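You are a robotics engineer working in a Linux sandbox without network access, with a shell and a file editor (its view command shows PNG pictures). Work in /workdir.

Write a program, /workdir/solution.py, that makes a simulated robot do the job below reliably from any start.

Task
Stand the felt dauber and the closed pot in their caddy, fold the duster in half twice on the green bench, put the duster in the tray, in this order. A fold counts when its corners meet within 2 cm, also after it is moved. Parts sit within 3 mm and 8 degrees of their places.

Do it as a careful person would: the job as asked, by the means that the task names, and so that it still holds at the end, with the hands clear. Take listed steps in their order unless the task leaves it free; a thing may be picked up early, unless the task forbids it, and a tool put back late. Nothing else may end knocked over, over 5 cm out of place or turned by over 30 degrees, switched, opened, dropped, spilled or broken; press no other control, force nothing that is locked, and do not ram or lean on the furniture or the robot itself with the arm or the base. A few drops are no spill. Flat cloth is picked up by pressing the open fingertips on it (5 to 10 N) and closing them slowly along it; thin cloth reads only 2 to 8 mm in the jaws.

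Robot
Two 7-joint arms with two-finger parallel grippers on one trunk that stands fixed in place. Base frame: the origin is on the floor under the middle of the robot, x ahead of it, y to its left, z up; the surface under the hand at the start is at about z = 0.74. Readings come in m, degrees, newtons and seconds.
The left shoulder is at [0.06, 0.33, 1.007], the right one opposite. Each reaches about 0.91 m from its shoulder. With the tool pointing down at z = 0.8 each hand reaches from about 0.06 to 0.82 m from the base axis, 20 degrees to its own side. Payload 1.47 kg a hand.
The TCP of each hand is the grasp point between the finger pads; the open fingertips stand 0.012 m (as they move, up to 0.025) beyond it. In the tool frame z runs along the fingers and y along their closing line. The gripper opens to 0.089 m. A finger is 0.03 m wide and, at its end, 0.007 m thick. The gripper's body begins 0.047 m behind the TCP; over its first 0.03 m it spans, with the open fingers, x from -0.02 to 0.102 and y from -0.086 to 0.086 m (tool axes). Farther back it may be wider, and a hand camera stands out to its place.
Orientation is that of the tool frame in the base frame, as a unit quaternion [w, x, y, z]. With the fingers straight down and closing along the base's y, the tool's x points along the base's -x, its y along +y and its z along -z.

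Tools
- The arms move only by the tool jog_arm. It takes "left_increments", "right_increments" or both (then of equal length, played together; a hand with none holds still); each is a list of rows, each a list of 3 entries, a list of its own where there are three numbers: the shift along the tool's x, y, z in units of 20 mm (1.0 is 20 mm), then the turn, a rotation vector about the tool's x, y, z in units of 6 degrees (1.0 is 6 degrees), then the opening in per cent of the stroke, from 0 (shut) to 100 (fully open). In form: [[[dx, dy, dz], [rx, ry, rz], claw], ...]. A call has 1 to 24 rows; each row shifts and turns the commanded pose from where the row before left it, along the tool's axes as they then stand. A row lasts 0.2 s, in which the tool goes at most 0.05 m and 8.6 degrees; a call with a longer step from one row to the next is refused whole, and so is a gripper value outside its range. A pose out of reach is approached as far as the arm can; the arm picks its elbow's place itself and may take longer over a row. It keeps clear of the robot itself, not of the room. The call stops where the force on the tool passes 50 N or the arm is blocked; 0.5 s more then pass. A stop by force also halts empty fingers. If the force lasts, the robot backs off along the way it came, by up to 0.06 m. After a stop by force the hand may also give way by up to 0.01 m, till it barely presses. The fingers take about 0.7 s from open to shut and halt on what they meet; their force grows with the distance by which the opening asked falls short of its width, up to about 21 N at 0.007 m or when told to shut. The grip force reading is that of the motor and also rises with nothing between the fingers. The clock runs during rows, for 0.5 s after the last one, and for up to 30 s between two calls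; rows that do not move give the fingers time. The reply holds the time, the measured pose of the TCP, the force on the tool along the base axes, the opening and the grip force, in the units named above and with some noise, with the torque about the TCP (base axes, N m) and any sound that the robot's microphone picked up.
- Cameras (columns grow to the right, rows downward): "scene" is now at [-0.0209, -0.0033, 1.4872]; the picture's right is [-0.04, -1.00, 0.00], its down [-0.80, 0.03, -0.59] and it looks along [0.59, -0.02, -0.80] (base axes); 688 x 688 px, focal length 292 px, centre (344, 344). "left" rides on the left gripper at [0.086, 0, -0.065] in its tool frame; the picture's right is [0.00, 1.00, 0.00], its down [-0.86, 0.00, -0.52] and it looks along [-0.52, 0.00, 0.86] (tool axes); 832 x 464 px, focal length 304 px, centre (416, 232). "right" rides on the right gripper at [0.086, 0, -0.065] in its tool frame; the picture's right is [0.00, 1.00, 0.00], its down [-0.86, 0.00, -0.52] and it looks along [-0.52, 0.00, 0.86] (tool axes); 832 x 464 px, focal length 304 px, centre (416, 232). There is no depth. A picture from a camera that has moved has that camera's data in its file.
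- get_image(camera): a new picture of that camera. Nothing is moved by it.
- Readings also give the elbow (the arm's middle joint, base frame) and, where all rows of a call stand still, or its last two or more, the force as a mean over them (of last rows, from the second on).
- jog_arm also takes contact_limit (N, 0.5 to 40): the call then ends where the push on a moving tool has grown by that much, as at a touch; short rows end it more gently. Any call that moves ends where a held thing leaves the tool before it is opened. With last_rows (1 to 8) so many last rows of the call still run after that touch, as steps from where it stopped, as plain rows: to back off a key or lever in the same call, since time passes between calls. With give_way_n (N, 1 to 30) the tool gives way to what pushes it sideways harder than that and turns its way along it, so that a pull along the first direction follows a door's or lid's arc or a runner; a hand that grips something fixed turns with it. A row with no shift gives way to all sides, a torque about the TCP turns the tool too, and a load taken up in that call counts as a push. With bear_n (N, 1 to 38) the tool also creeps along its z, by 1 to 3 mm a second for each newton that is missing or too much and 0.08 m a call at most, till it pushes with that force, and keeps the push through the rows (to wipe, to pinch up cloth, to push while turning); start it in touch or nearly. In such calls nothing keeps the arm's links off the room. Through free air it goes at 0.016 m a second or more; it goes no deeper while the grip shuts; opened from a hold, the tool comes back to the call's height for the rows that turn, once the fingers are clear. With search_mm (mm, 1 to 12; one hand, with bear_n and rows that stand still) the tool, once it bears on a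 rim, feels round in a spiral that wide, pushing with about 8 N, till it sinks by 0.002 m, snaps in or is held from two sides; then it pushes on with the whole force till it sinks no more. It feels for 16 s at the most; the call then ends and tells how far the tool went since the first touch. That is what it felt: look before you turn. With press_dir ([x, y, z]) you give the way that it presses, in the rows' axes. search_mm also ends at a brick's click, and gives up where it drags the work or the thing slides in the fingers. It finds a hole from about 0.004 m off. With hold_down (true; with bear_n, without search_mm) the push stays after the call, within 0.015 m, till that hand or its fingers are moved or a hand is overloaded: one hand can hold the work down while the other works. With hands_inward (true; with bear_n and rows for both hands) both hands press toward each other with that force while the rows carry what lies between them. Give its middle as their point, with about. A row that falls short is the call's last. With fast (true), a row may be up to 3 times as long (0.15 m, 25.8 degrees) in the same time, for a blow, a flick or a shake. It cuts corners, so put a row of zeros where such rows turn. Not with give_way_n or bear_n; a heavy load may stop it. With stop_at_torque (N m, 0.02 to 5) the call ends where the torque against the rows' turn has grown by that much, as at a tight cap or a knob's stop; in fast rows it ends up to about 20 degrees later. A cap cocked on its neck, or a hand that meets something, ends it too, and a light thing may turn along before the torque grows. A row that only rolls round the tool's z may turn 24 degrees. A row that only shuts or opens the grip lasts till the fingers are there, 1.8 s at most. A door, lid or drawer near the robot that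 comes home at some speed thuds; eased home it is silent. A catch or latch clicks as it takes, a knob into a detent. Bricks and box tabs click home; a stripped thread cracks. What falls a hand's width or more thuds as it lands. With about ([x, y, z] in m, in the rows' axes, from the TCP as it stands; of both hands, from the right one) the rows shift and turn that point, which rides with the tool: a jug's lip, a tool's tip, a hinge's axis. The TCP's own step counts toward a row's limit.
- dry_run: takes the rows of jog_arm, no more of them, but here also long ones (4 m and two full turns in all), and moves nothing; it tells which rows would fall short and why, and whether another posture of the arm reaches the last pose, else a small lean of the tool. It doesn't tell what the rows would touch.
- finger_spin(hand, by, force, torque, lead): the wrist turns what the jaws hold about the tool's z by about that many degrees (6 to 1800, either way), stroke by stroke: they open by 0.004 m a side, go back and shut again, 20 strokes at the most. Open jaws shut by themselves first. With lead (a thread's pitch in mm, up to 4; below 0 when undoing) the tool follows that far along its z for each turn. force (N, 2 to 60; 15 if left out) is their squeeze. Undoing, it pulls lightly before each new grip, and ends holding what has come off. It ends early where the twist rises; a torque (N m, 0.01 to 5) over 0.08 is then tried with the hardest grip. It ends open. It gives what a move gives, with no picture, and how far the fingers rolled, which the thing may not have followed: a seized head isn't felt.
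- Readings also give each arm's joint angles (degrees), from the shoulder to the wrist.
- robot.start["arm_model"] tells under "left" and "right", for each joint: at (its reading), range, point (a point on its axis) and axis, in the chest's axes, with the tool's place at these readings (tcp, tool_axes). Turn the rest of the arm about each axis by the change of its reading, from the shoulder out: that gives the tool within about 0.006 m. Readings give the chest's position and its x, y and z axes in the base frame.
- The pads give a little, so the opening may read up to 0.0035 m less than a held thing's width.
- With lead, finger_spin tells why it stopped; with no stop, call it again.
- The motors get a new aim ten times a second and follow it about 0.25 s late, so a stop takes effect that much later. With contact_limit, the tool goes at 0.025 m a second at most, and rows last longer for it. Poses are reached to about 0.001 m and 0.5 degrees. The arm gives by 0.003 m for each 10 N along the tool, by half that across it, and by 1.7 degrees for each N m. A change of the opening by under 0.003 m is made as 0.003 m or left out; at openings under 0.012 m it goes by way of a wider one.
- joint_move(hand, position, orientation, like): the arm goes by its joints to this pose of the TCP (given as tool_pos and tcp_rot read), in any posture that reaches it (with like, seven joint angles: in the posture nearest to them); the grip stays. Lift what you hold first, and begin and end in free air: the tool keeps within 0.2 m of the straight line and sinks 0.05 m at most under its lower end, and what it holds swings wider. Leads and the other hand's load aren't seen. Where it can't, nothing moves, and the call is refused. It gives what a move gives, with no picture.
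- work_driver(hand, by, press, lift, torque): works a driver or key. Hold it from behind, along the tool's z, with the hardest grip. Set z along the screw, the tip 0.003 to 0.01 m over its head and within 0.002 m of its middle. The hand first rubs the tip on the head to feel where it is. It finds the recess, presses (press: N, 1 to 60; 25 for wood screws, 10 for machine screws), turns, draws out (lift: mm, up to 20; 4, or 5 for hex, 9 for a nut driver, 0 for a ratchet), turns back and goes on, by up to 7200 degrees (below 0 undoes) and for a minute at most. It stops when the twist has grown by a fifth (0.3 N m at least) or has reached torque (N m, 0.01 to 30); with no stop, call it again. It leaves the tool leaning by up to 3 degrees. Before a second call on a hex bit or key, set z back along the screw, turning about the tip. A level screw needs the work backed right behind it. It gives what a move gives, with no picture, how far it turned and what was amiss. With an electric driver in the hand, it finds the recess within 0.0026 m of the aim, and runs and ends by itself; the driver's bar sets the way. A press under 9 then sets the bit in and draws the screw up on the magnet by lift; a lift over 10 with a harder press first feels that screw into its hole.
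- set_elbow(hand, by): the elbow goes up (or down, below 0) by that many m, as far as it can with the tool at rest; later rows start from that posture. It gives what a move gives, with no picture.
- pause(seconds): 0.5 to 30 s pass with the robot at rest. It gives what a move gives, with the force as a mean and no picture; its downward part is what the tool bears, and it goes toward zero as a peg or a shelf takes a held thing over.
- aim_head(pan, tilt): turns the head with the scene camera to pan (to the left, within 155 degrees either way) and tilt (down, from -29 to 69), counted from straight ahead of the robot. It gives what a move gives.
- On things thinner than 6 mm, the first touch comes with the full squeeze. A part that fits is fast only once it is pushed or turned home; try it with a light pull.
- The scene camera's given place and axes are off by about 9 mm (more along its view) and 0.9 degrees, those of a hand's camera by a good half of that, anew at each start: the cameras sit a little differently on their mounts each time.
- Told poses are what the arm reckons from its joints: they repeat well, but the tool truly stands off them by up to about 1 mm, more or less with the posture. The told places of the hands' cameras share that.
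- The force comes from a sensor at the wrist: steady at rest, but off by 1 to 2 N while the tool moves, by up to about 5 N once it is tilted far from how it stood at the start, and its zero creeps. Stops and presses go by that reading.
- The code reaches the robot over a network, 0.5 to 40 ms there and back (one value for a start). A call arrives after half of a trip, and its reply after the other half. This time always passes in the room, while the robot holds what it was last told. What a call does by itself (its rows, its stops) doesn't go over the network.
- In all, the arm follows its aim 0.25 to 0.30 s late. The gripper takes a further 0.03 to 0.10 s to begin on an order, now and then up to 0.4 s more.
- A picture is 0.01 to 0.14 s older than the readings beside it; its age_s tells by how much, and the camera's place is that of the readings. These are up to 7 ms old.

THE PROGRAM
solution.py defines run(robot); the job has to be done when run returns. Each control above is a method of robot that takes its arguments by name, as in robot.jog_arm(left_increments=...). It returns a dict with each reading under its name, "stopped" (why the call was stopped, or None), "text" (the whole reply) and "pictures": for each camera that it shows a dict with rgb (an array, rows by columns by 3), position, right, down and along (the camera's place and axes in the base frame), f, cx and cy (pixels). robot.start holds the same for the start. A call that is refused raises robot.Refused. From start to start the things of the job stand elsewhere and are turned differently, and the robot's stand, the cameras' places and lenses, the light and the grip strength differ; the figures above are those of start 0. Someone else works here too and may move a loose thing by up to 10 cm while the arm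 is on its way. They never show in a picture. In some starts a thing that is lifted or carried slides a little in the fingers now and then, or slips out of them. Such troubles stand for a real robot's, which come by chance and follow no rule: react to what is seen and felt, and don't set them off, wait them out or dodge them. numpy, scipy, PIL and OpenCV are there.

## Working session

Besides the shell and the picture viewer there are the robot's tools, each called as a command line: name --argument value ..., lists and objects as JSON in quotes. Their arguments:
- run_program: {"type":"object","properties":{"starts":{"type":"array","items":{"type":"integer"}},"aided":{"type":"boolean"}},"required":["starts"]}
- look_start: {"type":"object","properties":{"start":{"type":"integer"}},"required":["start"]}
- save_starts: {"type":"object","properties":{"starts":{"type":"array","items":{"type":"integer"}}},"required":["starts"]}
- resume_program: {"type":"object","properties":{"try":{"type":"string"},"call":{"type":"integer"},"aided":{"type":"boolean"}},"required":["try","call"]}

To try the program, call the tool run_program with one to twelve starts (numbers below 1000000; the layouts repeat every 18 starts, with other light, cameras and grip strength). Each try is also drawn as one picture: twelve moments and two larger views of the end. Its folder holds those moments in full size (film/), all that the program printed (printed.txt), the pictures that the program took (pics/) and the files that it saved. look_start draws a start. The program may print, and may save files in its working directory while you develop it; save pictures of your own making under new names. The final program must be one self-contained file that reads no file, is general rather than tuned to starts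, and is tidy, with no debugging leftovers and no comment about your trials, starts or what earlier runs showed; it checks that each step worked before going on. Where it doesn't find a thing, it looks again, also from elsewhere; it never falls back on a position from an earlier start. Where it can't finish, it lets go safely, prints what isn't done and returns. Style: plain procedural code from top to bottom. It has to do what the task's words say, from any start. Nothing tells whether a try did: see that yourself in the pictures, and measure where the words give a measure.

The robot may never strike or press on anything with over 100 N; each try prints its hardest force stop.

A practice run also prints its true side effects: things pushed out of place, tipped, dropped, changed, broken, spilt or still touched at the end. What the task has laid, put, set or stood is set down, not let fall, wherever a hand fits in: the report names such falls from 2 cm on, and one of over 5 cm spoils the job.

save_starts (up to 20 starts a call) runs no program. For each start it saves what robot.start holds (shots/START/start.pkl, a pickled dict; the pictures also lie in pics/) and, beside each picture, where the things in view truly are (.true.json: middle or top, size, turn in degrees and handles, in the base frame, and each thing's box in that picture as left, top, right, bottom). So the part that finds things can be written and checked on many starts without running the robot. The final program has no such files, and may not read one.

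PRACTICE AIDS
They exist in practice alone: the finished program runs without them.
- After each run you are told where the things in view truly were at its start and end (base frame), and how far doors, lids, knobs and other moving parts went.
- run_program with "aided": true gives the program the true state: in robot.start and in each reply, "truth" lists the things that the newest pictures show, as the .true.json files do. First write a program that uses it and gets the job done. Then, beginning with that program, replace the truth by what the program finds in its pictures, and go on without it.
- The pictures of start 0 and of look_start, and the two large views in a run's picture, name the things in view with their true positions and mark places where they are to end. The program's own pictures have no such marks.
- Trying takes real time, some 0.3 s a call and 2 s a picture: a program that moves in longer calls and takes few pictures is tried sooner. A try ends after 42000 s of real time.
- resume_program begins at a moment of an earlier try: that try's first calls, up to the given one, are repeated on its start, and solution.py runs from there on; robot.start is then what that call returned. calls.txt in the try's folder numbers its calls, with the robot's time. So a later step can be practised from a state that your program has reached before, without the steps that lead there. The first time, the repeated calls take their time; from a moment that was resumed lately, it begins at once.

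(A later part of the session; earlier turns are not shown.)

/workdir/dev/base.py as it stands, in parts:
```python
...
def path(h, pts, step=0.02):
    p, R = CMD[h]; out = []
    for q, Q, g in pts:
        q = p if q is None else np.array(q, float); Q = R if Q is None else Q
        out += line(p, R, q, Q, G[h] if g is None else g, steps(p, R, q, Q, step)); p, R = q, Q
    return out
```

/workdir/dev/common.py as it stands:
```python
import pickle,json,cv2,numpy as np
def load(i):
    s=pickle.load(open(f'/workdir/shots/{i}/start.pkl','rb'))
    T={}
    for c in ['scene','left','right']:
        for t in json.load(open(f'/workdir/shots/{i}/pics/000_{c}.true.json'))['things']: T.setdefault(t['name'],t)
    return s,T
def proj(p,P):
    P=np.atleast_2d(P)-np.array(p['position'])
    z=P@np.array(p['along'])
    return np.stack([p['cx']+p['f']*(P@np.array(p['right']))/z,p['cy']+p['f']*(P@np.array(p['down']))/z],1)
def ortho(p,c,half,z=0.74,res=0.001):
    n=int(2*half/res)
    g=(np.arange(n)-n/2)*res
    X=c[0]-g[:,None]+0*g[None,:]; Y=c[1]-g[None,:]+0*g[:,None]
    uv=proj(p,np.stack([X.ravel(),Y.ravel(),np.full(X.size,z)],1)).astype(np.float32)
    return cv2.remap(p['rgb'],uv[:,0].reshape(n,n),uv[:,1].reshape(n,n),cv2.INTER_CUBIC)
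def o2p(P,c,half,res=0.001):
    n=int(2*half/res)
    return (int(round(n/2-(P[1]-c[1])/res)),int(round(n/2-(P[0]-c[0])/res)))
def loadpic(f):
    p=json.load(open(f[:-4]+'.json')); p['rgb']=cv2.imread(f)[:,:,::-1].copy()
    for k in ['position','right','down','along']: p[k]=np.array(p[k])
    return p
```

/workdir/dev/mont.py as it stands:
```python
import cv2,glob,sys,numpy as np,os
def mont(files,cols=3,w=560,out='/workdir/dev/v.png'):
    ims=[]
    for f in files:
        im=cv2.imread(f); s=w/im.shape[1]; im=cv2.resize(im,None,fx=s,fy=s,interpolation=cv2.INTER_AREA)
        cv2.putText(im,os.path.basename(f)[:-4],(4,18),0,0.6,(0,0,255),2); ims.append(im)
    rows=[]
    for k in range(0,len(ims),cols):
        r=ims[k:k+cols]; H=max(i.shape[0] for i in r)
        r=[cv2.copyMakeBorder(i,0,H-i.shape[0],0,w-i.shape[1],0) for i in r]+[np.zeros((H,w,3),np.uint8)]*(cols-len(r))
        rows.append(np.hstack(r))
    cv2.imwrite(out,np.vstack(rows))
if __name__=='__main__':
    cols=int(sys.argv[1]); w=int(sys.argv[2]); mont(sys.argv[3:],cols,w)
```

View /workdir/dev/v.png

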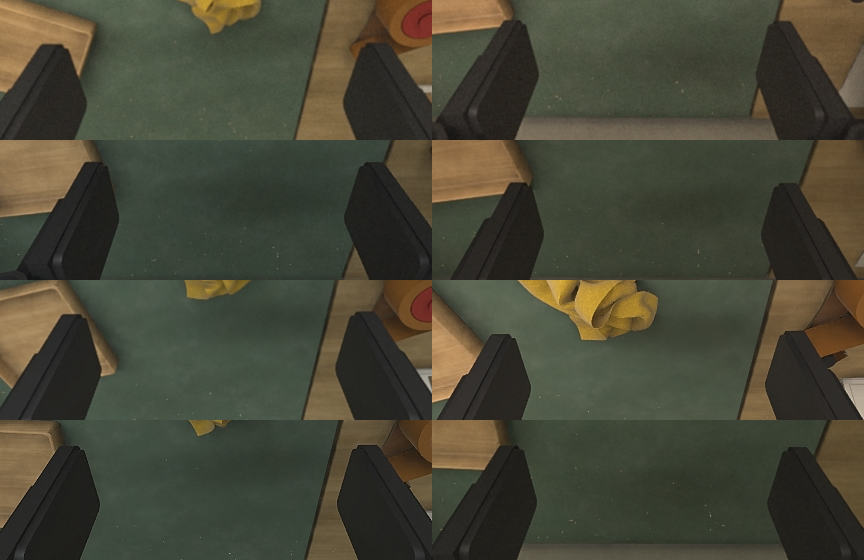

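run_program --starts '[0,3,7,9]' --aided true

```text
start 0: the program ran to its end; ended at 40 s after 53 calls; force stops 0; side effects: none; picture: runs/007_start0/film.png
truly, at the start (base frame, m): caddy middle [0.496, -0.263, 0.748], turned -86.0 degrees; turned pot middle [0.501, -0.103, 0.759], turned -87.0 degrees; turned lid middle [0.41, -0.083, 0.756], turned -51.0 degrees; felt dauber middle [0.403, -0.231, 0.767], turned -127.0 degrees; duster middle [0.547, 0.089, 0.759], its own corners [[0.579, 0.126, 0.743], [0.646, 0.093, 0.761], [0.447, 0.03, 0.741], [0.511, 0.157, 0.744]], 25% lying open; green bench top [0.69, -0.37, 0.74], turned 180.0 degrees; tray top [0.69, -0.236, 0.745], turned -115.0 degrees; maple pillar middle [0.462, -0.423, 0.822], turned -90.0 degrees; red candle middle [0.408, -0.423, 0.78], turned -90.0 degrees; maple pillar middle [0.462, -0.471, 0.822], turned -90.0 degrees; red candle middle [0.408, -0.471, 0.78], turned -90.0 degrees; maple pillar middle [0.462, -0.519, 0.822], turned -90.0 degrees; red candle middle [0.408, -0.519, 0.78], turned -90.0 degrees; pillar rack middle [0.435, -0.495, 0.752], turned -90.0 degrees; maple pillar middle [0.462, -0.567, 0.822], turned -90.0 degrees; red candle middle [0.408, -0.567, 0.78], turned -90.0 degrees
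truly, at the end (base frame, m): caddy middle [0.496, -0.263, 0.748], turned -86.0 degrees; turned pot middle [0.501, -0.103, 0.759], turned -87.0 degrees; turned lid middle [0.41, -0.083, 0.756], turned -51.0 degrees; felt dauber middle [0.403, -0.231, 0.767], turned -127.0 degrees; duster middle [0.547, 0.089, 0.759], its own corners [[0.579, 0.126, 0.743], [0.646, 0.093, 0.761], [0.447, 0.03, 0.741], [0.511, 0.157, 0.744]], 25% lying open; tray top [0.69, -0.236, 0.745], turned -115.0 degrees; maple pillar middle [0.462, -0.423, 0.822], turned -90.0 degrees; red candle middle [0.408, -0.423, 0.78], turned -90.0 degrees; tray middle [0.69, -0.236, 0.755], turned -115.0 degrees; maple pillar middle [0.462, -0.471, 0.822], turned -90.0 degrees; red tape gun middle [0.554, 0.4, 0.769], turned 0.0 degrees; red candle middle [0.408, -0.471, 0.78], turned -90.0 degrees; pillar rack middle [0.435, -0.495, 0.752], turned -90.0 degrees; maple pillar middle [0.462, -0.519, 0.822], turned -90.0 degrees; red candle middle [0.408, -0.519, 0.78], turned -90.0 degrees; vane wheel middle [0.628, -0.48, 0.763], turned -90.0 degrees
truly, parts that move: postal carton right bottom flap turns from 90 (shut) to 0 (open) degrees: -0 at the start, -0 to -0 on the way, -0 at the end; postal carton back wall turns from 90 (shut) to 0 (open) degrees: 178 at the start, 178 to 178 on the way, 178 at the end; postal carton back top flap turns from 90 (shut) to 0 (open) degrees: 0 at the start, 0 to 0 on the way, 0 at the end; postal carton back bottom flap turns from 90 (shut) to 0 (open) degrees: 0 at the start, 0 to 0 on the way, 0 at the end

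start 3: the program ran to its end; ended at 39 s after 53 calls; force stops 0; side effects: none; picture: runs/007_start3/film.png
truly, at the start (base frame, m): caddy middle [0.4, -0.1, 0.748], turned -90.0 degrees; turned pot middle [0.301, -0.05, 0.759], turned 38.0 degrees; turned lid middle [0.372, 0.063, 0.756], turned -110.0 degrees; felt dauber middle [0.384, -0.203, 0.767], turned 22.0 degrees; duster middle [0.463, 0.233, 0.756], its own corners [[0.508, 0.251, 0.741], [0.549, 0.168, 0.761], [0.335, 0.225, 0.741], [0.469, 0.322, 0.741]], 29% lying open; green bench top [0.59, -0.22, 0.74], turned 180.0 degrees; tray top [0.589, -0.086, 0.745], turned -80.0 degrees; maple pillar middle [0.362, -0.273, 0.822], turned -90.0 degrees; maple pillar middle [0.362, -0.321, 0.822], turned -90.0 degrees; maple pillar middle [0.362, -0.369, 0.822], turned -90.0 degrees; red candle middle [0.308, -0.273, 0.78], turned -90.0 degrees; red candle middle [0.308, -0.321, 0.78], turned -90.0 degrees; maple pillar middle [0.362, -0.417, 0.822], turned -90.0 degrees; vane wheel middle [0.528, -0.33, 0.763], turned -90.0 degrees; pillar rack middle [0.335, -0.345, 0.752], turned -90.0 degrees; red candle middle [0.308, -0.369, 0.78], turned -90.0 degrees
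truly, at the end (base frame, m): caddy middle [0.4, -0.1, 0.748], turned -90.0 degrees; turned pot middle [0.301, -0.05, 0.759], turned 38.0 degrees; turned lid middle [0.372, 0.063, 0.756], turned -110.0 degrees; felt dauber middle [0.384, -0.203, 0.767], turned 22.0 degrees; duster middle [0.463, 0.233, 0.756], its own corners [[0.508, 0.251, 0.741], [0.549, 0.168, 0.761], [0.335, 0.225, 0.741], [0.469, 0.322, 0.741]], 29% lying open; tray top [0.589, -0.086, 0.745], turned -80.0 degrees; maple pillar middle [0.362, -0.273, 0.822], turned -90.0 degrees; maple pillar middle [0.362, -0.321, 0.822], turned -90.0 degrees; vane wheel middle [0.528, -0.33, 0.763], turned -90.0 degrees; red candle middle [0.308, -0.273, 0.78], turned -90.0 degrees; maple pillar middle [0.362, -0.369, 0.822], turned -90.0 degrees; red candle middle [0.308, -0.321, 0.78], turned -90.0 degrees; tray middle [0.589, -0.086, 0.755], turned -80.0 degrees; pillar rack middle [0.335, -0.345, 0.752], turned -90.0 degrees; red candle middle [0.308, -0.369, 0.78], turned -90.0 degrees; maple pillar middle [0.362, -0.417, 0.822], turned -90.0 degrees
truly, parts that move: postal carton right wall turns from 90 (shut) to 0 (open) degrees: 2 at the start, 2 to 2 on the way, 2 at the end; postal carton back wall turns from 90 (shut) to 0 (open) degrees: 178 at the start, 178 to 178 on the way, 178 at the end; postal carton right bottom flap turns from 90 (shut) to 0 (open) degrees: -0 at the start, -0 to -0 on the way, -0 at the end; postal carton back top flap turns from 90 (shut) to 0 (open) degrees: 0 at the start, 0 to 0 on the way, 0 at the end; postal carton back bottom flap turns from 90 (shut) to 0 (open) degrees: 0 at the start, 0 to 0 on the way, 0 at the end

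start 7: the program ran to its end; ended at 41 s after 53 calls; force stops 0; side effects: none; picture: runs/007_start7/film.png
truly, at the start (base frame, m): caddy middle [0.339, -0.058, 0.748], turned 94.0 degrees; turned pot middle [0.253, -0.005, 0.759], turned 162.0 degrees; turned lid middle [0.343, -0.228, 0.756], turned 124.0 degrees; felt dauber middle [0.246, -0.236, 0.767], turned 8.0 degrees; duster middle [0.428, 0.191, 0.76], its own corners [[0.462, 0.236, 0.741], [0.516, 0.152, 0.756], [0.332, 0.146, 0.741], [0.406, 0.27, 0.742]], 26% lying open; green bench top [0.54, -0.27, 0.74], turned 180.0 degrees; tray top [0.563, -0.161, 0.745], turned -93.0 degrees; maple pillar middle [0.312, -0.323, 0.822], turned -90.0 degrees; maple pillar middle [0.312, -0.371, 0.822], turned -90.0 degrees; vane wheel middle [0.478, -0.38, 0.763], turned -90.0 degrees; tray middle [0.563, -0.161, 0.755], turned -93.0 degrees; maple pillar middle [0.312, -0.419, 0.822], turned -90.0 degrees; red candle middle [0.258, -0.323, 0.78], turned -90.0 degrees; maple pillar middle [0.312, -0.467, 0.822], turned -90.0 degrees; red candle middle [0.258, -0.371, 0.78], turned -90.0 degrees; pillar rack middle [0.285, -0.395, 0.752], turned -90.0 degrees
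truly, at the end (base frame, m): caddy middle [0.339, -0.058, 0.748], turned 94.0 degrees; turned pot middle [0.253, -0.005, 0.759], turned 162.0 degrees; turned lid middle [0.343, -0.228, 0.756], turned 124.0 degrees; felt dauber middle [0.246, -0.236, 0.767], turned 8.0 degrees; duster middle [0.428, 0.191, 0.76], its own corners [[0.462, 0.236, 0.741], [0.516, 0.152, 0.756], [0.332, 0.146, 0.741], [0.406, 0.27, 0.742]], 26% lying open; green bench top [0.54, -0.27, 0.74], turned 180.0 degrees; tray top [0.563, -0.161, 0.745], turned -93.0 degrees; maple pillar middle [0.312, -0.323, 0.822], turned -90.0 degrees; red candle middle [0.258, -0.323, 0.78], turned -90.0 degrees; maple pillar middle [0.312, -0.371, 0.822], turned -90.0 degrees; red candle middle [0.258, -0.371, 0.78], turned -90.0 degrees; pillar rack middle [0.285, -0.395, 0.752], turned -90.0 degrees; maple pillar middle [0.312, -0.419, 0.822], turned -90.0 degrees; red candle middle [0.258, -0.419, 0.78], turned -90.0 degrees; vane wheel middle [0.478, -0.38, 0.763], turned -90.0 degrees; maple pillar middle [0.312, -0.467, 0.822], turned -90.0 degrees
truly, parts that move: postal carton right top flap turns from 90 (shut) to 0 (open) degrees: -0 at the start, -0 to -0 on the way, -0 at the end; postal carton right wall turns from 90 (shut) to 0 (open) degrees: 2 at the start, 2 to 2 on the way, 2 at the end; postal carton back top flap turns from 90 (shut) to 0 (open) degrees: 0 at the start, 0 to 0 on the way, 0 at the end; postal carton back wall turns from 90 (shut) to 0 (open) degrees: 178 at the start, 178 to 178 on the way, 178 at the end; postal carton right bottom flap turns from 90 (shut) to 0 (open) degrees: -0 at the start, -0 to -0 on the way, -0 at the end

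start 9: the program ran to its end; ended at 42 s after 53 calls; force stops 0; side effects: none; picture: runs/007_start9/film.png
truly, at the start (base frame, m): caddy middle [0.55, -0.15, 0.748], turned -90.0 degrees; turned pot middle [0.454, -0.072, 0.759], turned 52.0 degrees; turned lid middle [0.629, 0.04, 0.756], turned -150.0 degrees; felt dauber middle [0.463, -0.211, 0.767], turned 125.0 degrees; duster middle [0.57, 0.16, 0.759], its own corners [[0.598, 0.207, 0.743], [0.664, 0.144, 0.766], [0.479, 0.098, 0.741], [0.52, 0.248, 0.743]], 28% lying open; green bench top [0.74, -0.27, 0.74], turned 180.0 degrees; tray top [0.726, -0.149, 0.745], turned -101.0 degrees; maple pillar middle [0.512, -0.323, 0.822], turned -90.0 degrees; red candle middle [0.458, -0.323, 0.78], turned -90.0 degrees; maple pillar middle [0.512, -0.371, 0.822], turned -90.0 degrees; red candle middle [0.458, -0.371, 0.78], turned -90.0 degrees; maple pillar middle [0.512, -0.419, 0.822], turned -90.0 degrees; red candle middle [0.458, -0.419, 0.78], turned -90.0 degrees; pillar rack middle [0.485, -0.395, 0.752], turned -90.0 degrees; maple pillar middle [0.512, -0.467, 0.822], turned -90.0 degrees; red candle middle [0.458, -0.467, 0.78], turned -90.0 degrees
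truly, at the end (base frame, m): caddy middle [0.55, -0.15, 0.748], turned -90.0 degrees; turned pot middle [0.454, -0.072, 0.759], turned 52.0 degrees; turned lid middle [0.629, 0.04, 0.756], turned -150.0 degrees; felt dauber middle [0.463, -0.211, 0.767], turned 125.0 degrees; duster middle [0.57, 0.16, 0.759], its own corners [[0.598, 0.207, 0.743], [0.664, 0.144, 0.766], [0.479, 0.098, 0.741], [0.52, 0.248, 0.743]], 28% lying open; tray top [0.726, -0.149, 0.745], turned -101.0 degrees; maple pillar middle [0.512, -0.323, 0.822], turned -90.0 degrees; red candle middle [0.458, -0.323, 0.78], turned -90.0 degrees; maple pillar middle [0.512, -0.371, 0.822], turned -90.0 degrees; red candle middle [0.458, -0.371, 0.78], turned -90.0 degrees; pillar rack middle [0.485, -0.395, 0.752], turned -90.0 degrees; maple pillar middle [0.512, -0.419, 0.822], turned -90.0 degrees; tray middle [0.726, -0.149, 0.755], turned -101.0 degrees; red candle middle [0.458, -0.419, 0.78], turned -90.0 degrees; vane wheel middle [0.678, -0.38, 0.763], turned -90.0 degrees; red tape gun middle [0.604, 0.5, 0.769], turned 0.0 degrees
truly, parts that move: postal carton right bottom flap turns from 90 (shut) to 0 (open) degrees: -0 at the start, -0 to -0 on the way, -0 at the end; postal carton back wall turns from 90 (shut) to 0 (open) degrees: 178 at the start, 178 to 178 on the way, 178 at the end; postal carton back bottom flap turns from 90 (shut) to 0 (open) degrees: 0 at the start, 0 to 0 on the way, 0 at the end; postal carton back top flap turns from 90 (shut) to 0 (open) degrees: 0 at the start, 0 to 0 on the way, 0 at the end
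SHORT ['right hand out of reach, approached as far as the arm can: row 2 (row 2: the arm is stretched; short by 0.021 m and 0.0 degrees)']
```

```bash
cd /workdir; python3 -c "
import sys; sys.path.insert(0,'dev')
from common import *
from scipy.spatial.transform import Rotation as Rot
np.set_printoptions(suppress=True,linewidth=150)
L=pickle.load(open('runs/007_start0/log.pkl','rb'))
for h,s,p in L:
    w,x,y,z=s[h+'_tcp_rot']; R=Rot.from_quat([x,y,z,w]).as_matrix()
    print(h,s[h+'_tool_pos'],np.round(R.T@(p['position']-s[h+'_tool_pos']),4),np.round(R.T@p['along'],4),np.round(R.T@p['right'],4),p['age_s'],s[h+'_joint angles'])
"; python3 dev/mont.py 4 416 $(ls runs/007_start0/pics/*.png | grep -v /000_)
```

```text
left [0.379, 0.0986, 1.0779] [ 0.0866  0.0014 -0.0642] [-0.5174  0.0011  0.8558] [ 0.0003  1.     -0.0011] 0.025 [43.2, -16.5, -6.2, 115.6, -1.8, 80.8, -142.4]
right [0.3901, -0.2494, 1.0622] [ 0.0886 -0.0006 -0.0636] [-0.5182  0.0012  0.8553] [-0.0002  1.     -0.0015] 0.03 [74.2, -41.5, -42.4, 125.5, -26.6, 87.8, -139.1]
left [0.4968, 0.2694, 1.0294] [ 0.0849  0.0004 -0.0646] [-0.5189 -0.0011  0.8548] [0.0005 1.     0.0017] 0.041 [23.0, -7.7, -14.3, 114.8, -1.8, 72.5, -80.8]
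right [0.4967, -0.3629, 1.0295] [ 0.0854 -0.0023 -0.0638] [-0.5154  0.0006  0.8569] [ 0.0005  1.     -0.0004] 0.046 [57.8, -15.1, -55.8, 114.9, -12.9, 74.1, -83.6]
left [0.5669, 0.19, 1.0295] [ 0.086  -0.001  -0.0645] [-0.5169 -0.0015  0.856 ] [-0.0004  1.      0.0016] 0.041 [24.9, 9.4, -10.4, 95.3, 1.7, 75.5, 14.3]
right [0.5461, -0.2629, 1.0296] [ 0.0841  0.0006 -0.0639] [-0.5169 -0.      0.856 ] [0.0007 1.     0.0005] 0.035 [53.1, 3.3, -46.5, 103.9, 2.5, 73.8, 5.8]
left [0.5464, 0.2392, 0.9803] [ 0.086  -0.0013 -0.0641] [-0.5169 -0.0008  0.856 ] [0.0006 1.     0.0012] 0.024 [22.8, -10.5, -10.7, 134.8, -13.6, 31.9, 22.0]
right [0.4959, -0.2629, 0.9802] [ 0.0838  0.0011 -0.0648] [-0.5165 -0.0018  0.8563] [-0.0006  1.      0.0018] 0.018 [48.6, -26.4, -36.9, 143.5, -34.6, 37.7, 35.3]
left [0.5467, 0.2393, 0.9297] [ 0.0861 -0.0013 -0.0648] [-0.5166 -0.0013  0.8562] [-0.0011  1.      0.001 ] 0.013 [22.8, 6.5, -18.8, 117.0, 20.4, 57.5, -7.0]
right [0.4964, -0.263, 0.9497] [ 0.0841  0.0009 -0.0638] [-0.5173  0.0001  0.8559] [0.0003 1.     0.0001] 0.018 [72.8, -13.3, -67.4, 126.7, 3.1, 57.0, 3.8]
right [0.4963, -0.2624, 0.8697] [ 0.084   0.0006 -0.0648] [-0.5172  0.0002  0.8558] [ 0.0002  1.     -0.    ] 0.034 [55.6, -9.1, -48.6, 148.5, -27.3, 19.5, 30.6]
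right [0.4966, -0.2628, 0.8346] [ 0.0839  0.0009 -0.0639] [-0.5168 -0.0011  0.8561] [0.0005 1.     0.0016] 0.04 [60.3, 10.1, -51.8, 133.3, 12.2, 40.7, -0.3]
right [0.5009, -0.1026, 0.8696] [ 0.084   0.0007 -0.0648] [-0.5167 -0.0005  0.8562] [-0.0002  1.      0.0005] 0.037 [84.1, 6.7, -54.9, 136.4, -11.7, 22.7, 40.2]
right [0.5012, -0.1026, 0.8344] [ 0.0842  0.0007 -0.064 ] [-0.5163 -0.0006  0.8564] [-0.      1.      0.0007] 0.033 [66.2, 19.9, -40.7, 120.6, 18.3, 45.4, 14.1]
right [0.5711, -0.1027, 0.8345] [ 0.084   0.0006 -0.064 ] [-0.5164 -0.0005  0.8564] [0.0003 1.     0.0008] 0.029 [56.1, 31.0, -36.8, 104.7, 23.2, 51.9, 8.6]
right [0.4103, -0.0824, 0.8689] [ 0.0842  0.0005 -0.0649] [-0.5162  0.0006  0.8565] [0.0011 1.     0.0002] 0.019 [87.5, -10.1, -49.9, 146.1, -40.8, 30.5, 70.8]
right [0.4099, -0.0825, 0.8342] [ 0.0841  0.001  -0.0636] [-0.5175 -0.0008  0.8557] [0.0007 1.     0.0014] 0.049 [91.7, 7.8, -56.5, 135.9, 10.1, 40.1, 27.6]
right [0.4802, -0.0827, 0.8343] [ 0.0843  0.0012 -0.0635] [-0.5174 -0.0007  0.8558] [0.0006 1.     0.0012] 0.022 [79.9, 21.9, -51.6, 122.3, 23.9, 46.2, 13.3]
right [0.4033, -0.2302, 0.8691] [ 0.0836  0.0008 -0.0647] [-0.516  -0.0003  0.8566] [0.0005 1.     0.0007] 0.031 [62.5, -32.9, -49.6, 160.5, -57.9, 34.9, 60.3]
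right [0.4034, -0.2306, 0.8342] [ 0.0842  0.0008 -0.0635] [-0.517  -0.0006  0.856 ] [0.0007 1.     0.001 ] 0.038 [83.9, -21.2, -69.6, 149.0, -30.1, 42.7, 38.5]
right [0.4731, -0.2308, 0.8344] [ 0.0843  0.0009 -0.0636] [-0.5167 -0.0002  0.8563] [0.0009 1.     0.0008] 0.017 [117.6, -15.7, -103.9, 136.0, -23.2, 42.4, 30.5]
```

View /workdir/dev/v.png

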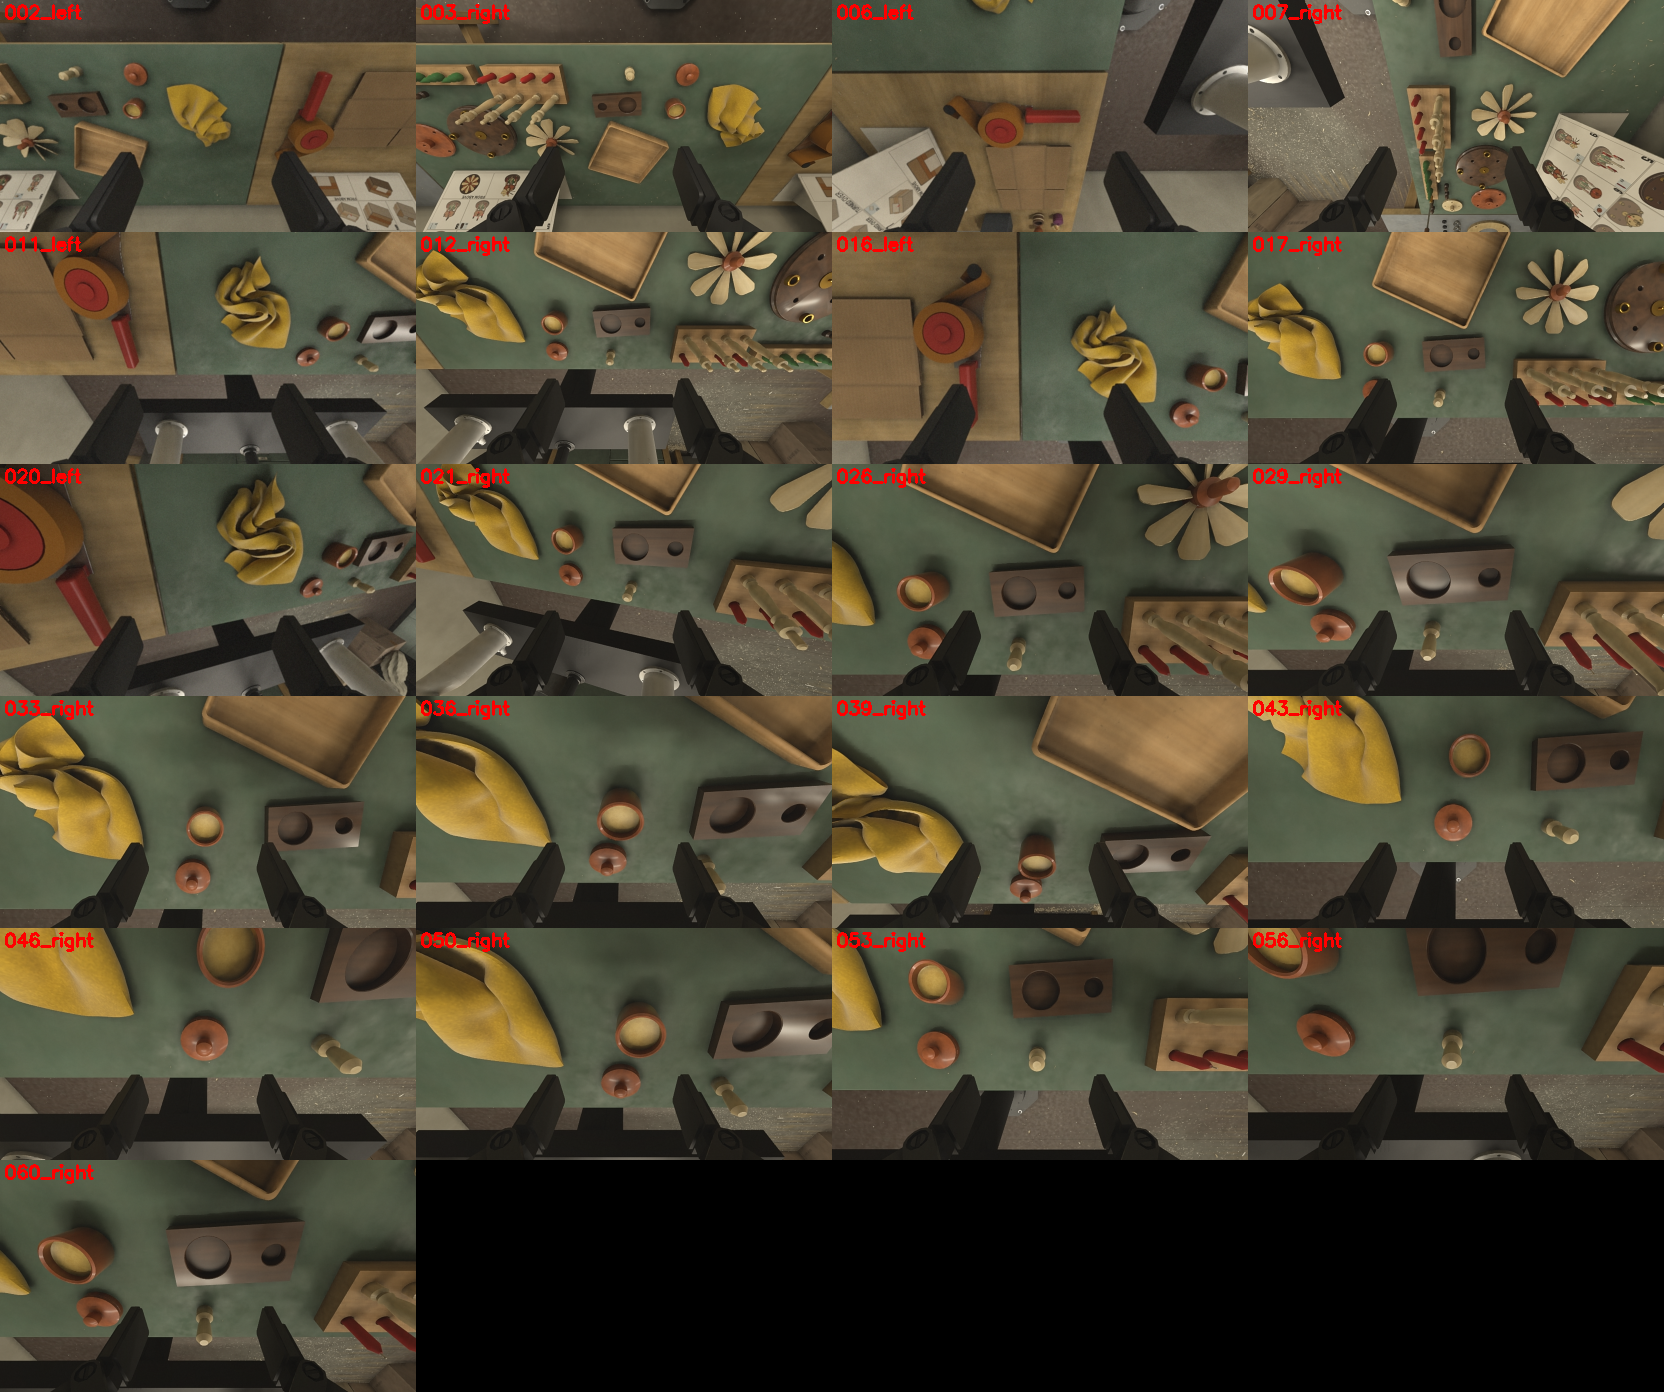

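```bash
cd /workdir; cat > dev/cal1.py <<'E'
import sys,time; sys.path.insert(0,'/workdir/dev')
from common import *
from scipy.spatial.transform import Rotation as Rot
from scipy.optimize import least_squares
np.set_printoptions(suppress=True,linewidth=150,precision=4)
CAM_AT=np.array([0.086,0,-0.0645])
a=np.radians(31.13); CAM_AX=np.array([[0,-np.cos(a),-np.sin(a)],[1,0,0],[0,-np.sin(a),np.cos(a)]])
def views(run,hand):
    V=[]
    for h,s,p in pickle.load(open(run+'/log.pkl','rb')):
        if h!=hand: continue
        C=np.stack([p['right'],p['down'],p['along']],1)
        R=C@CAM_AX.T
        V.append(dict(R=R,t=np.array(s[h+'_tool_pos']),told=p['position'],f=p['f'],c=np.array([p['cx'],p['cy']]),rgb=p['rgb']))
    return V
def pose(v,m,mode=0):
    C=v['R']@Rot.from_rotvec(m[3:6]).as_matrix()@CAM_AX
    o=v['t']+v['R']@CAM_AT
    o=o+mode*(v['told']-o)
    return o+v['R']@m[:3],C
def feats(v):
    g=cv2.cvtColor(v['rgb'],cv2.COLOR_RGB2GRAY)
    g=cv2.createCLAHE(2.0,(6,4)).apply(g)
    mask=np.full(g.shape,255,np.uint8); mask[265:,90:330]=0; mask[265:,500:740]=0
    k,d=cv2.SIFT_create(2500,contrastThreshold=0.015,enable_precise_upscale=True).detectAndCompute(g,mask)
    d=np.sqrt(d/d.sum(1,keepdims=True))
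    v['ray']=np.c_[(np.array([x.pt for x in k])+0.5-v['c'])/v['f'],np.ones(len(k))]; v['d']=d
def tri(o1,r1,o2,r2):
    n=np.cross(r1,r2); nn=(n*n).sum(1); b=o2-o1
    s=(np.cross(b,r2)*n).sum(1)/nn; t=(np.cross(b,r1)*n).sum(1)/nn
    gap=(n*b).sum(1)/np.sqrt(nn) if b.ndim>1 else n@b/np.sqrt(nn)
    return s,t,gap
def match(V,m,tol):
    M=[]
    for i in range(len(V)):
        for j in range(i):
            a,b=V[i],V[j]
            D=a['d']@b['d'].T
            k=D.argmax(1); back=D.argmax(0); best=D[np.arange(len(k)),k]; D[np.arange(len(k)),k]=0
            ok=(back[k]==np.arange(len(k)))&((1-best)<0.7*(1-D.max(1)))
            ra,rb=a['ray'][ok],b['ray'][k[ok]]
            o1,C1=pose(a,m); o2,C2=pose(b,m)
            s,t,gap=tri(o1,ra@C1.T,o2,rb@C2.T)
            z=o1[2]+s*(ra@C1.T)[:,2]
            g=(np.abs(gap)<tol)&(s>0.05)&(t>0.05)&(z>0.70)&(z<0.95)&(s<0.9)
            if g.sum(): M.append((i,j,ra[g],rb[g]))
    return M
def resid(m,V,M,mode):
    P=[pose(v,m,mode) for v in V]; out=[]
    for i,j,ra,rb in M:
        s,t,gap=tri(P[i][0],ra@P[i][1].T,P[j][0],rb@P[j][1].T)
        out.append(gap/np.hypot(s,t)*303)
    return np.concatenate(out)
if __name__=='__main__':
  for st in (0,3,7,9):
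    for hand in ('left','right'):
        V=views(f'runs/007_start{st}',hand)
        t0=time.time()
        for v in V: feats(v)
        for sel in ([0,1,2,3,4],list(range(len(V)))) if hand=='right' else ([0,1,2,3,4],):
            W=[V[k] for k in sel]
            M=match(W,np.zeros(6),0.025)
            for mode in (0,1,-1):
                m=np.zeros(6)
                for sc in (3,1,0.5):
                    r=least_squares(resid,m,args=(W,M,mode),loss='cauchy',f_scale=sc,x_scale=[.005]*3+[.01]*3); m=r.x
                print(st,hand,len(sel),mode,len(r.fun),'inl',(np.abs(r.fun)<1).sum(),'med',np.median(np.abs(r.fun)).round(3),m[:3]*1000,np.degrees(m[3:]))
            if len(sel)==5: print('    ',[(i,j,len(a)) for i,j,a,b in M])
E
python3 dev/cal1.py
```

```text
0 left 5 0 242 inl 138 med 0.758 [-6.0526 -0.8249  9.8639] [-0.3442 -0.4661  0.0039]
0 left 5 1 242 inl 141 med 0.759 [-5.6536 -0.3747  9.345 ] [-0.2925 -0.4535  0.0266]
0 left 5 -1 242 inl 141 med 0.695 [-6.4053 -1.2245 10.4834] [-0.3831 -0.4952 -0.0188]
     [(1, 0, 8), (2, 0, 5), (2, 1, 10), (3, 0, 8), (3, 1, 16), (3, 2, 74), (4, 0, 5), (4, 1, 6), (4, 2, 58), (4, 3, 52)]
0 right 5 0 400 inl 282 med 0.49 [ 5.4133  3.8171 -8.0683] [-0.0628 -0.0997 -0.0355]
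0 right 5 1 400 inl 283 med 0.479 [ 5.2694  3.7849 -8.0258] [-0.0887 -0.0965  0.061 ]
0 right 5 -1 400 inl 280 med 0.436 [ 5.5651  3.8352 -8.1176] [-0.0383 -0.1037 -0.1317]
     [(1, 0, 22), (2, 0, 8), (2, 1, 20), (3, 0, 28), (3, 1, 27), (3, 2, 117), (4, 0, 4), (4, 1, 11), (4, 2, 114), (4, 3, 49)]
0 right 16 0 2225 inl 1518 med 0.442 [ 6.1348  4.0806 -8.2638] [-0.0521 -0.2043  0.0619]
0 right 16 1 2225 inl 1518 med 0.497 [ 5.2531  3.7735 -8.877 ] [-0.1048 -0.1658  0.1059]
0 right 16 -1 2225 inl 1439 med 0.646 [ 6.9061  4.5044 -8.0378] [ 0.0099 -0.2373  0.0412]
3 left 5 0 326 inl 204 med 0.654 [ 7.9372 -0.8057 -5.6238] [ 0.2349 -0.1378 -0.0196]
3 left 5 1 326 inl 205 med 0.643 [ 7.6838 -0.9849 -4.218 ] [ 0.1981 -0.1731  0.0094]
3 left 5 -1 326 inl 206 med 0.662 [ 8.188  -0.6241 -7.0264] [ 0.2725 -0.103  -0.0487]
     [(1, 0, 14), (2, 0, 13), (2, 1, 14), (3, 0, 19), (3, 1, 20), (3, 2, 75), (4, 0, 17), (4, 1, 12), (4, 2, 103), (4, 3, 39)]
3 right 5 0 448 inl 288 med 0.711 [-1.5919 -4.4706  0.6151] [-0.2022  0.134  -0.7284]
3 right 5 1 448 inl 287 med 0.71 [-1.9269 -4.1841  1.2822] [-0.2058  0.1201 -0.6982]
3 right 5 -1 448 inl 287 med 0.697 [-1.2391 -4.7567 -0.0655] [-0.1981  0.1447 -0.7615]
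     [(1, 0, 53), (2, 0, 15), (2, 1, 27), (3, 0, 56), (3, 1, 54), (3, 2, 90), (4, 0, 14), (4, 1, 13), (4, 2, 82), (4, 3, 44)]
3 right 16 0 1829 inl 885 med 1.052 [ 0.0661 -4.0192  1.431 ] [-0.1955 -0.1311 -0.5275]
3 right 16 1 1829 inl 899 med 1.026 [-0.3044 -3.9812  1.8174] [-0.21   -0.1303 -0.5554]
3 right 16 -1 1829 inl 858 med 1.116 [ 0.4437 -3.9791  1.1776] [-0.1726 -0.1349 -0.4888]
7 left 5 0 273 inl 192 med 0.539 [-2.1462 -0.9868 -2.9517] [ 0.2654 -0.0297 -0.2847]
7 left 5 1 273 inl 191 med 0.53 [-2.0932 -0.5729 -3.3583] [ 0.3432 -0.0996 -0.2673]
7 left 5 -1 273 inl 191 med 0.541 [-2.152  -1.5048 -2.5481] [ 0.1801  0.0391 -0.3026]
     [(1, 0, 6), (2, 0, 5), (2, 1, 23), (3, 0, 7), (3, 1, 3), (3, 2, 57), (4, 0, 5), (4, 1, 8), (4, 2, 110), (4, 3, 49)]
7 right 5 0 279 inl 181 med 0.683 [ 3.0769 -1.5111 -7.8524] [ 0.2316 -0.469   0.1214]
7 right 5 1 279 inl 173 med 0.68 [ 3.4667 -1.7624 -6.1898] [ 0.1728 -0.6345  0.0709]
7 right 5 -1 279 inl 180 med 0.703 [ 2.9449 -1.4266 -9.2146] [ 0.2856 -0.3436  0.161 ]
     [(1, 0, 20), (2, 0, 4), (2, 1, 18), (3, 0, 17), (3, 1, 34), (3, 2, 69), (4, 0, 8), (4, 1, 7), (4, 2, 68), (4, 3, 34)]
7 right 16 0 1274 inl 632 med 1.008 [ 3.1913 -1.4655 -6.8014] [ 0.203  -0.5042  0.0791]
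7 right 16 1 1274 inl 631 med 1.018 [ 3.029  -1.5254 -6.1204] [ 0.18   -0.5665  0.0487]
7 right 16 -1 1274 inl 623 med 1.047 [ 3.3861 -1.4311 -7.709 ] [ 0.2094 -0.4433  0.1389]
9 left 5 0 235 inl 168 med 0.429 [0.988  3.4083 3.7496] [ 0.0378 -0.0915 -0.1416]
9 left 5 1 235 inl 170 med 0.443 [0.0842 3.2274 3.1765] [ 0.1118 -0.0011 -0.3228]
9 left 5 -1 235 inl 167 med 0.47 [2.0031 3.5723 4.4471] [-0.0592 -0.1949  0.0617]
     [(1, 0, 9), (2, 0, 2), (2, 1, 14), (3, 0, 6), (3, 1, 18), (3, 2, 55), (4, 0, 2), (4, 1, 4), (4, 2, 87), (4, 3, 38)]
9 right 5 0 321 inl 198 med 0.658 [ 2.2147  0.2989 -6.146 ] [-0.2318 -0.1077  0.1614]
9 right 5 1 321 inl 200 med 0.672 [ 1.5798 -0.0676 -4.9836] [-0.2923 -0.032   0.2454]
9 right 5 -1 321 inl 201 med 0.685 [ 2.7871  0.661  -7.2985] [-0.1695 -0.1714  0.0779]
     [(1, 0, 6), (2, 0, 4), (2, 1, 21), (3, 0, 9), (3, 1, 35), (3, 2, 97), (4, 0, 4), (4, 1, 11), (4, 2, 86), (4, 3, 48)]
9 right 16 0 1325 inl 622 med 1.148 [ 2.8219  0.2402 -5.2792] [-0.2371 -0.2033  0.1644]
9 right 16 1 1325 inl 605 med 1.161 [ 2.4146  0.3219 -4.767 ] [-0.2417 -0.168   0.2192]
9 right 16 -1 1325 inl 607 med 1.153 [ 3.2482  0.0612 -5.748 ] [-0.2409 -0.239   0.1003]
```

```bash
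cd /workdir; cat > dev/cal2.py <<'E'
from cal1 import *
def und(r,m):
    xy=(r[:,:2]+m[9:11]/303)*(1+m[7]); r2=(xy**2).sum(1,keepdims=True)
    return np.c_[xy*(1+m[6]*r2+m[8]*r2*r2),np.ones(len(r))]
def resid2(x,free,V,M,mode):
    m=np.zeros(11); m[free]=x
    P=[pose(v,m,mode) for v in V]; out=[]
    for i,j,ra,rb in M:
        ra=und(ra,m); rb=und(rb,m)
        s,t,gap=tri(P[i][0],ra@P[i][1].T,P[j][0],rb@P[j][1].T)
        out.append(gap/np.hypot(s,t)*303)
    return np.concatenate(out)
if __name__=='__main__':
  for st in (0,3,7,9):
    for hand in ('right','left'):
        V=views(f'runs/007_start{st}',hand)
        for v in V: feats(v)
        M=match(V,np.zeros(6),0.025)
        for free,mode in (([6],0),([7],0),([6,7],0),([6,7],1),([6,7,8],0),([6,7,9,10],0)):
            free=list(range(6))+free
            m=np.zeros(len(free))
            for sc in (3,1,0.5):
                r=least_squares(resid2,m,args=(free,V,M,mode),loss='cauchy',f_scale=sc,x_scale='jac'); m=r.x
            print(st,hand,free[6:],mode,len(r.fun),'inl',(np.abs(r.fun)<1).sum(),'med',np.median(np.abs(r.fun)).round(3),(m[:3]*1000).round(1),np.degrees(m[3:6]).round(2),m[6:])
E
cd dev; sed -i "s#open(run+#open('/workdir/'+run+#" cal1.py; python3 cal2.py
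```

```text
0 right [6] 0 2225 inl 1522 med 0.431 [ 6.2  4.3 -8.5] [-0.02 -0.19  0.07] [-0.0013]
0 right [7] 0 2225 inl 1517 med 0.443 [ 6.2  4.2 -8.3] [-0.04 -0.2   0.07] [-0.0007]
0 right [6, 7] 0 2225 inl 1523 med 0.434 [ 6.3  4.4 -8.6] [-0.01 -0.19  0.08] [-0.0013 -0.0006]
0 right [6, 7] 1 2225 inl 1519 med 0.497 [ 5.7  4.2 -9.2] [-0.06 -0.16  0.14] [-0.0005 -0.0031]
0 right [6, 7, 8] 0 2225 inl 1523 med 0.432 [ 6.3  4.4 -8.6] [-0.01 -0.19  0.08] [-0.0008 -0.0008 -0.0002]
0 right [6, 7, 9, 10] 0 2225 inl 1520 med 0.432 [ 6.2  4.5 -8.6] [-0.   -0.24  0.06] [-0.0011 -0.001  -0.0771 -0.3989]
0 left [6] 0 242 inl 142 med 0.729 [-5.9 -0.7 10.3] [-0.34 -0.5   0.03] [0.0027]
0 left [7] 0 242 inl 138 med 0.763 [-5.9 -0.7  9.5] [-0.32 -0.43  0.01] [-0.0015]
0 left [6, 7] 0 242 inl 143 med 0.69 [-6.4 -0.4 13.6] [-0.41 -0.64  0.16] [0.0058 0.0106]
0 left [6, 7] 1 242 inl 147 med 0.701 [-6.5 -0.8 12.7] [-0.44 -0.63  0.1 ] [0.0035 0.0115]
0 left [6, 7, 8] 0 242 inl 141 med 0.709 [-6.  -0.5  9.7] [-0.33 -0.37  0.05] [-0.006  -0.0005  0.0055]
0 left [6, 7, 9, 10] 0 242 inl 146 med 0.673 [-5.   0.5  9. ] [-0.68 -0.16 -0.33] [ 0.0005 -0.0089 -4.169   1.3979]
3 right [6] 0 1829 inl 888 med 1.058 [ 0.  -4.   1.5] [-0.2  -0.13 -0.53] [0.0002]
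3 right [7] 0 1829 inl 883 med 1.056 [ 0.5 -3.7  0.6] [-0.16 -0.1  -0.51] [-0.005]
3 right [6, 7] 0 1829 inl 883 med 1.057 [ 0.5 -3.7  0.7] [-0.17 -0.1  -0.51] [ 0.0015 -0.0057]
3 right [6, 7] 1 1829 inl 905 med 1.021 [-0.  -3.7  1.1] [-0.19 -0.09 -0.54] [ 0.001  -0.0047]
3 right [6, 7, 8] 0 1829 inl 883 med 1.051 [ 0.4 -3.7  0.6] [-0.17 -0.1  -0.52] [ 0.0049 -0.0067 -0.0019]
3 right [6, 7, 9, 10] 0 1829 inl 900 med 1.032 [ 0.6 -3.   0.5] [-0.29 -0.   -0.57] [ 0.0004 -0.0058 -1.5317  0.5747]
3 left [6] 0 326 inl 203 med 0.653 [ 7.9 -1.  -5.7] [ 0.21 -0.13 -0.05] [-0.001]
3 left [7] 0 326 inl 205 med 0.653 [ 8.4 -0.6 -6.6] [ 0.27 -0.11 -0.02] [-0.0038]
3 left [6, 7] 0 326 inl 205 med 0.647 [ 8.5 -0.9 -7. ] [ 0.24 -0.09 -0.05] [-0.0015 -0.0048]
3 left [6, 7] 1 326 inl 204 med 0.653 [ 8.5 -1.  -6.1] [ 0.21 -0.11 -0.03] [-0.0016 -0.0068]
3 left [6, 7, 8] 0 326 inl 207 med 0.632 [ 8.3 -1.  -7.3] [ 0.24 -0.06 -0.08] [-0.0099 -0.0031  0.0039]
3 left [6, 7, 9, 10] 0 326 inl 203 med 0.637 [ 8.2 -1.  -6.7] [ 0.28 -0.26 -0.02] [-0.0001 -0.0036  0.3413 -1.0826]
7 right [6] 0 1274 inl 634 med 1.01 [ 3.1 -1.4 -6.6] [ 0.21 -0.51  0.09] [0.0011]
7 right [7] 0 1274 inl 633 med 1.01 [ 3.3 -1.5 -7. ] [ 0.19 -0.5   0.08] [-0.0012]
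7 right [6, 7] 0 1274 inl 635 med 1.006 [ 3.3 -1.4 -6.8] [ 0.2  -0.51  0.09] [ 0.0013 -0.0016]
7 right [6, 7] 1 1274 inl 632 med 1.01 [ 3.1 -1.4 -6. ] [ 0.18 -0.58  0.05] [ 0.0013 -0.0015]
7 right [6, 7, 8] 0 1274 inl 637 med 1.001 [ 3.3 -1.4 -6.8] [ 0.2  -0.51  0.08] [ 0.0028 -0.0023 -0.0007]
7 right [6, 7, 9, 10] 0 1274 inl 638 med 0.997 [ 3.5 -1.1 -7. ] [ 0.09 -0.65  0.  ] [ 0.0009 -0.0026 -1.1045 -0.6879]
7 left [6] 0 273 inl 191 med 0.553 [-2.2 -0.9 -2.9] [ 0.27 -0.03 -0.28] [0.0001]
7 left [7] 0 273 inl 192 med 0.545 [-2.5 -1.  -1.8] [ 0.25 -0.1  -0.27] [0.0048]
7 left [6, 7] 0 273 inl 195 med 0.559 [-2.9 -0.4 -1.3] [ 0.28 -0.1  -0.23] [0.0016 0.006 ]
7 left [6, 7] 1 273 inl 193 med 0.542 [-3.1  0.  -1. ] [ 0.35 -0.19 -0.2 ] [0.0023 0.0082]
7 left [6, 7, 8] 0 273 inl 193 med 0.552 [-3.  -0.2 -1.2] [ 0.31 -0.09 -0.22] [-0.0006  0.0071  0.0013]
7 left [6, 7, 9, 10] 0 273 inl 195 med 0.512 [-2.9  0.6 -3.8] [ 0.18 -0.03 -0.37] [-0.0001 -0.0029 -1.9861 -0.9796]
9 right [6] 0 1325 inl 619 med 1.154 [ 2.9  0.2 -5.4] [-0.24 -0.21  0.16] [-0.0009]
9 right [7] 0 1325 inl 616 med 1.157 [ 3.1  0.3 -5.7] [-0.23 -0.2   0.16] [-0.0026]
9 right [6, 7] 0 1325 inl 617 med 1.157 [ 3.2  0.3 -5.8] [-0.23 -0.2   0.16] [-0.0006 -0.0025]
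9 right [6, 7] 1 1325 inl 606 med 1.149 [ 2.8  0.5 -5.3] [-0.23 -0.16  0.22] [-0.0005 -0.0028]
9 right [6, 7, 8] 0 1325 inl 617 med 1.157 [ 3.2  0.3 -5.8] [-0.23 -0.2   0.16] [-0.0006 -0.0025  0.    ]
9 right [6, 7, 9, 10] 0 1325 inl 615 med 1.16 [ 3.2  0.3 -5.8] [-0.24 -0.18  0.16] [-0.0005 -0.0024 -0.0093  0.125 ]
9 left [6] 0 235 inl 167 med 0.426 [1.2 3.3 3.7] [ 0.02 -0.1  -0.13] [-0.001]
9 left [7] 0 235 inl 168 med 0.432 [0.9 3.4 3.8] [ 0.04 -0.09 -0.14] [0.0003]
9 left [6, 7] 0 235 inl 166 med 0.425 [1.2 3.3 3.7] [ 0.02 -0.09 -0.13] [-0.001  -0.0002]
9 left [6, 7] 1 235 inl 170 med 0.444 [-0.2  3.3  3.5] [ 0.11 -0.01 -0.31] [-0.0005  0.0022]
9 left [6, 7, 8] 0 235 inl 169 med 0.445 [1.  3.3 3.3] [ 0.04 -0.1  -0.17] [ 0.0071 -0.0023 -0.0046]
9 left [6, 7, 9, 10] 0 235 inl 168 med 0.412 [1.9 4.5 1.7] [-0.17  0.23 -0.4 ] [-0.0032 -0.01   -2.8507  0.7345]
```

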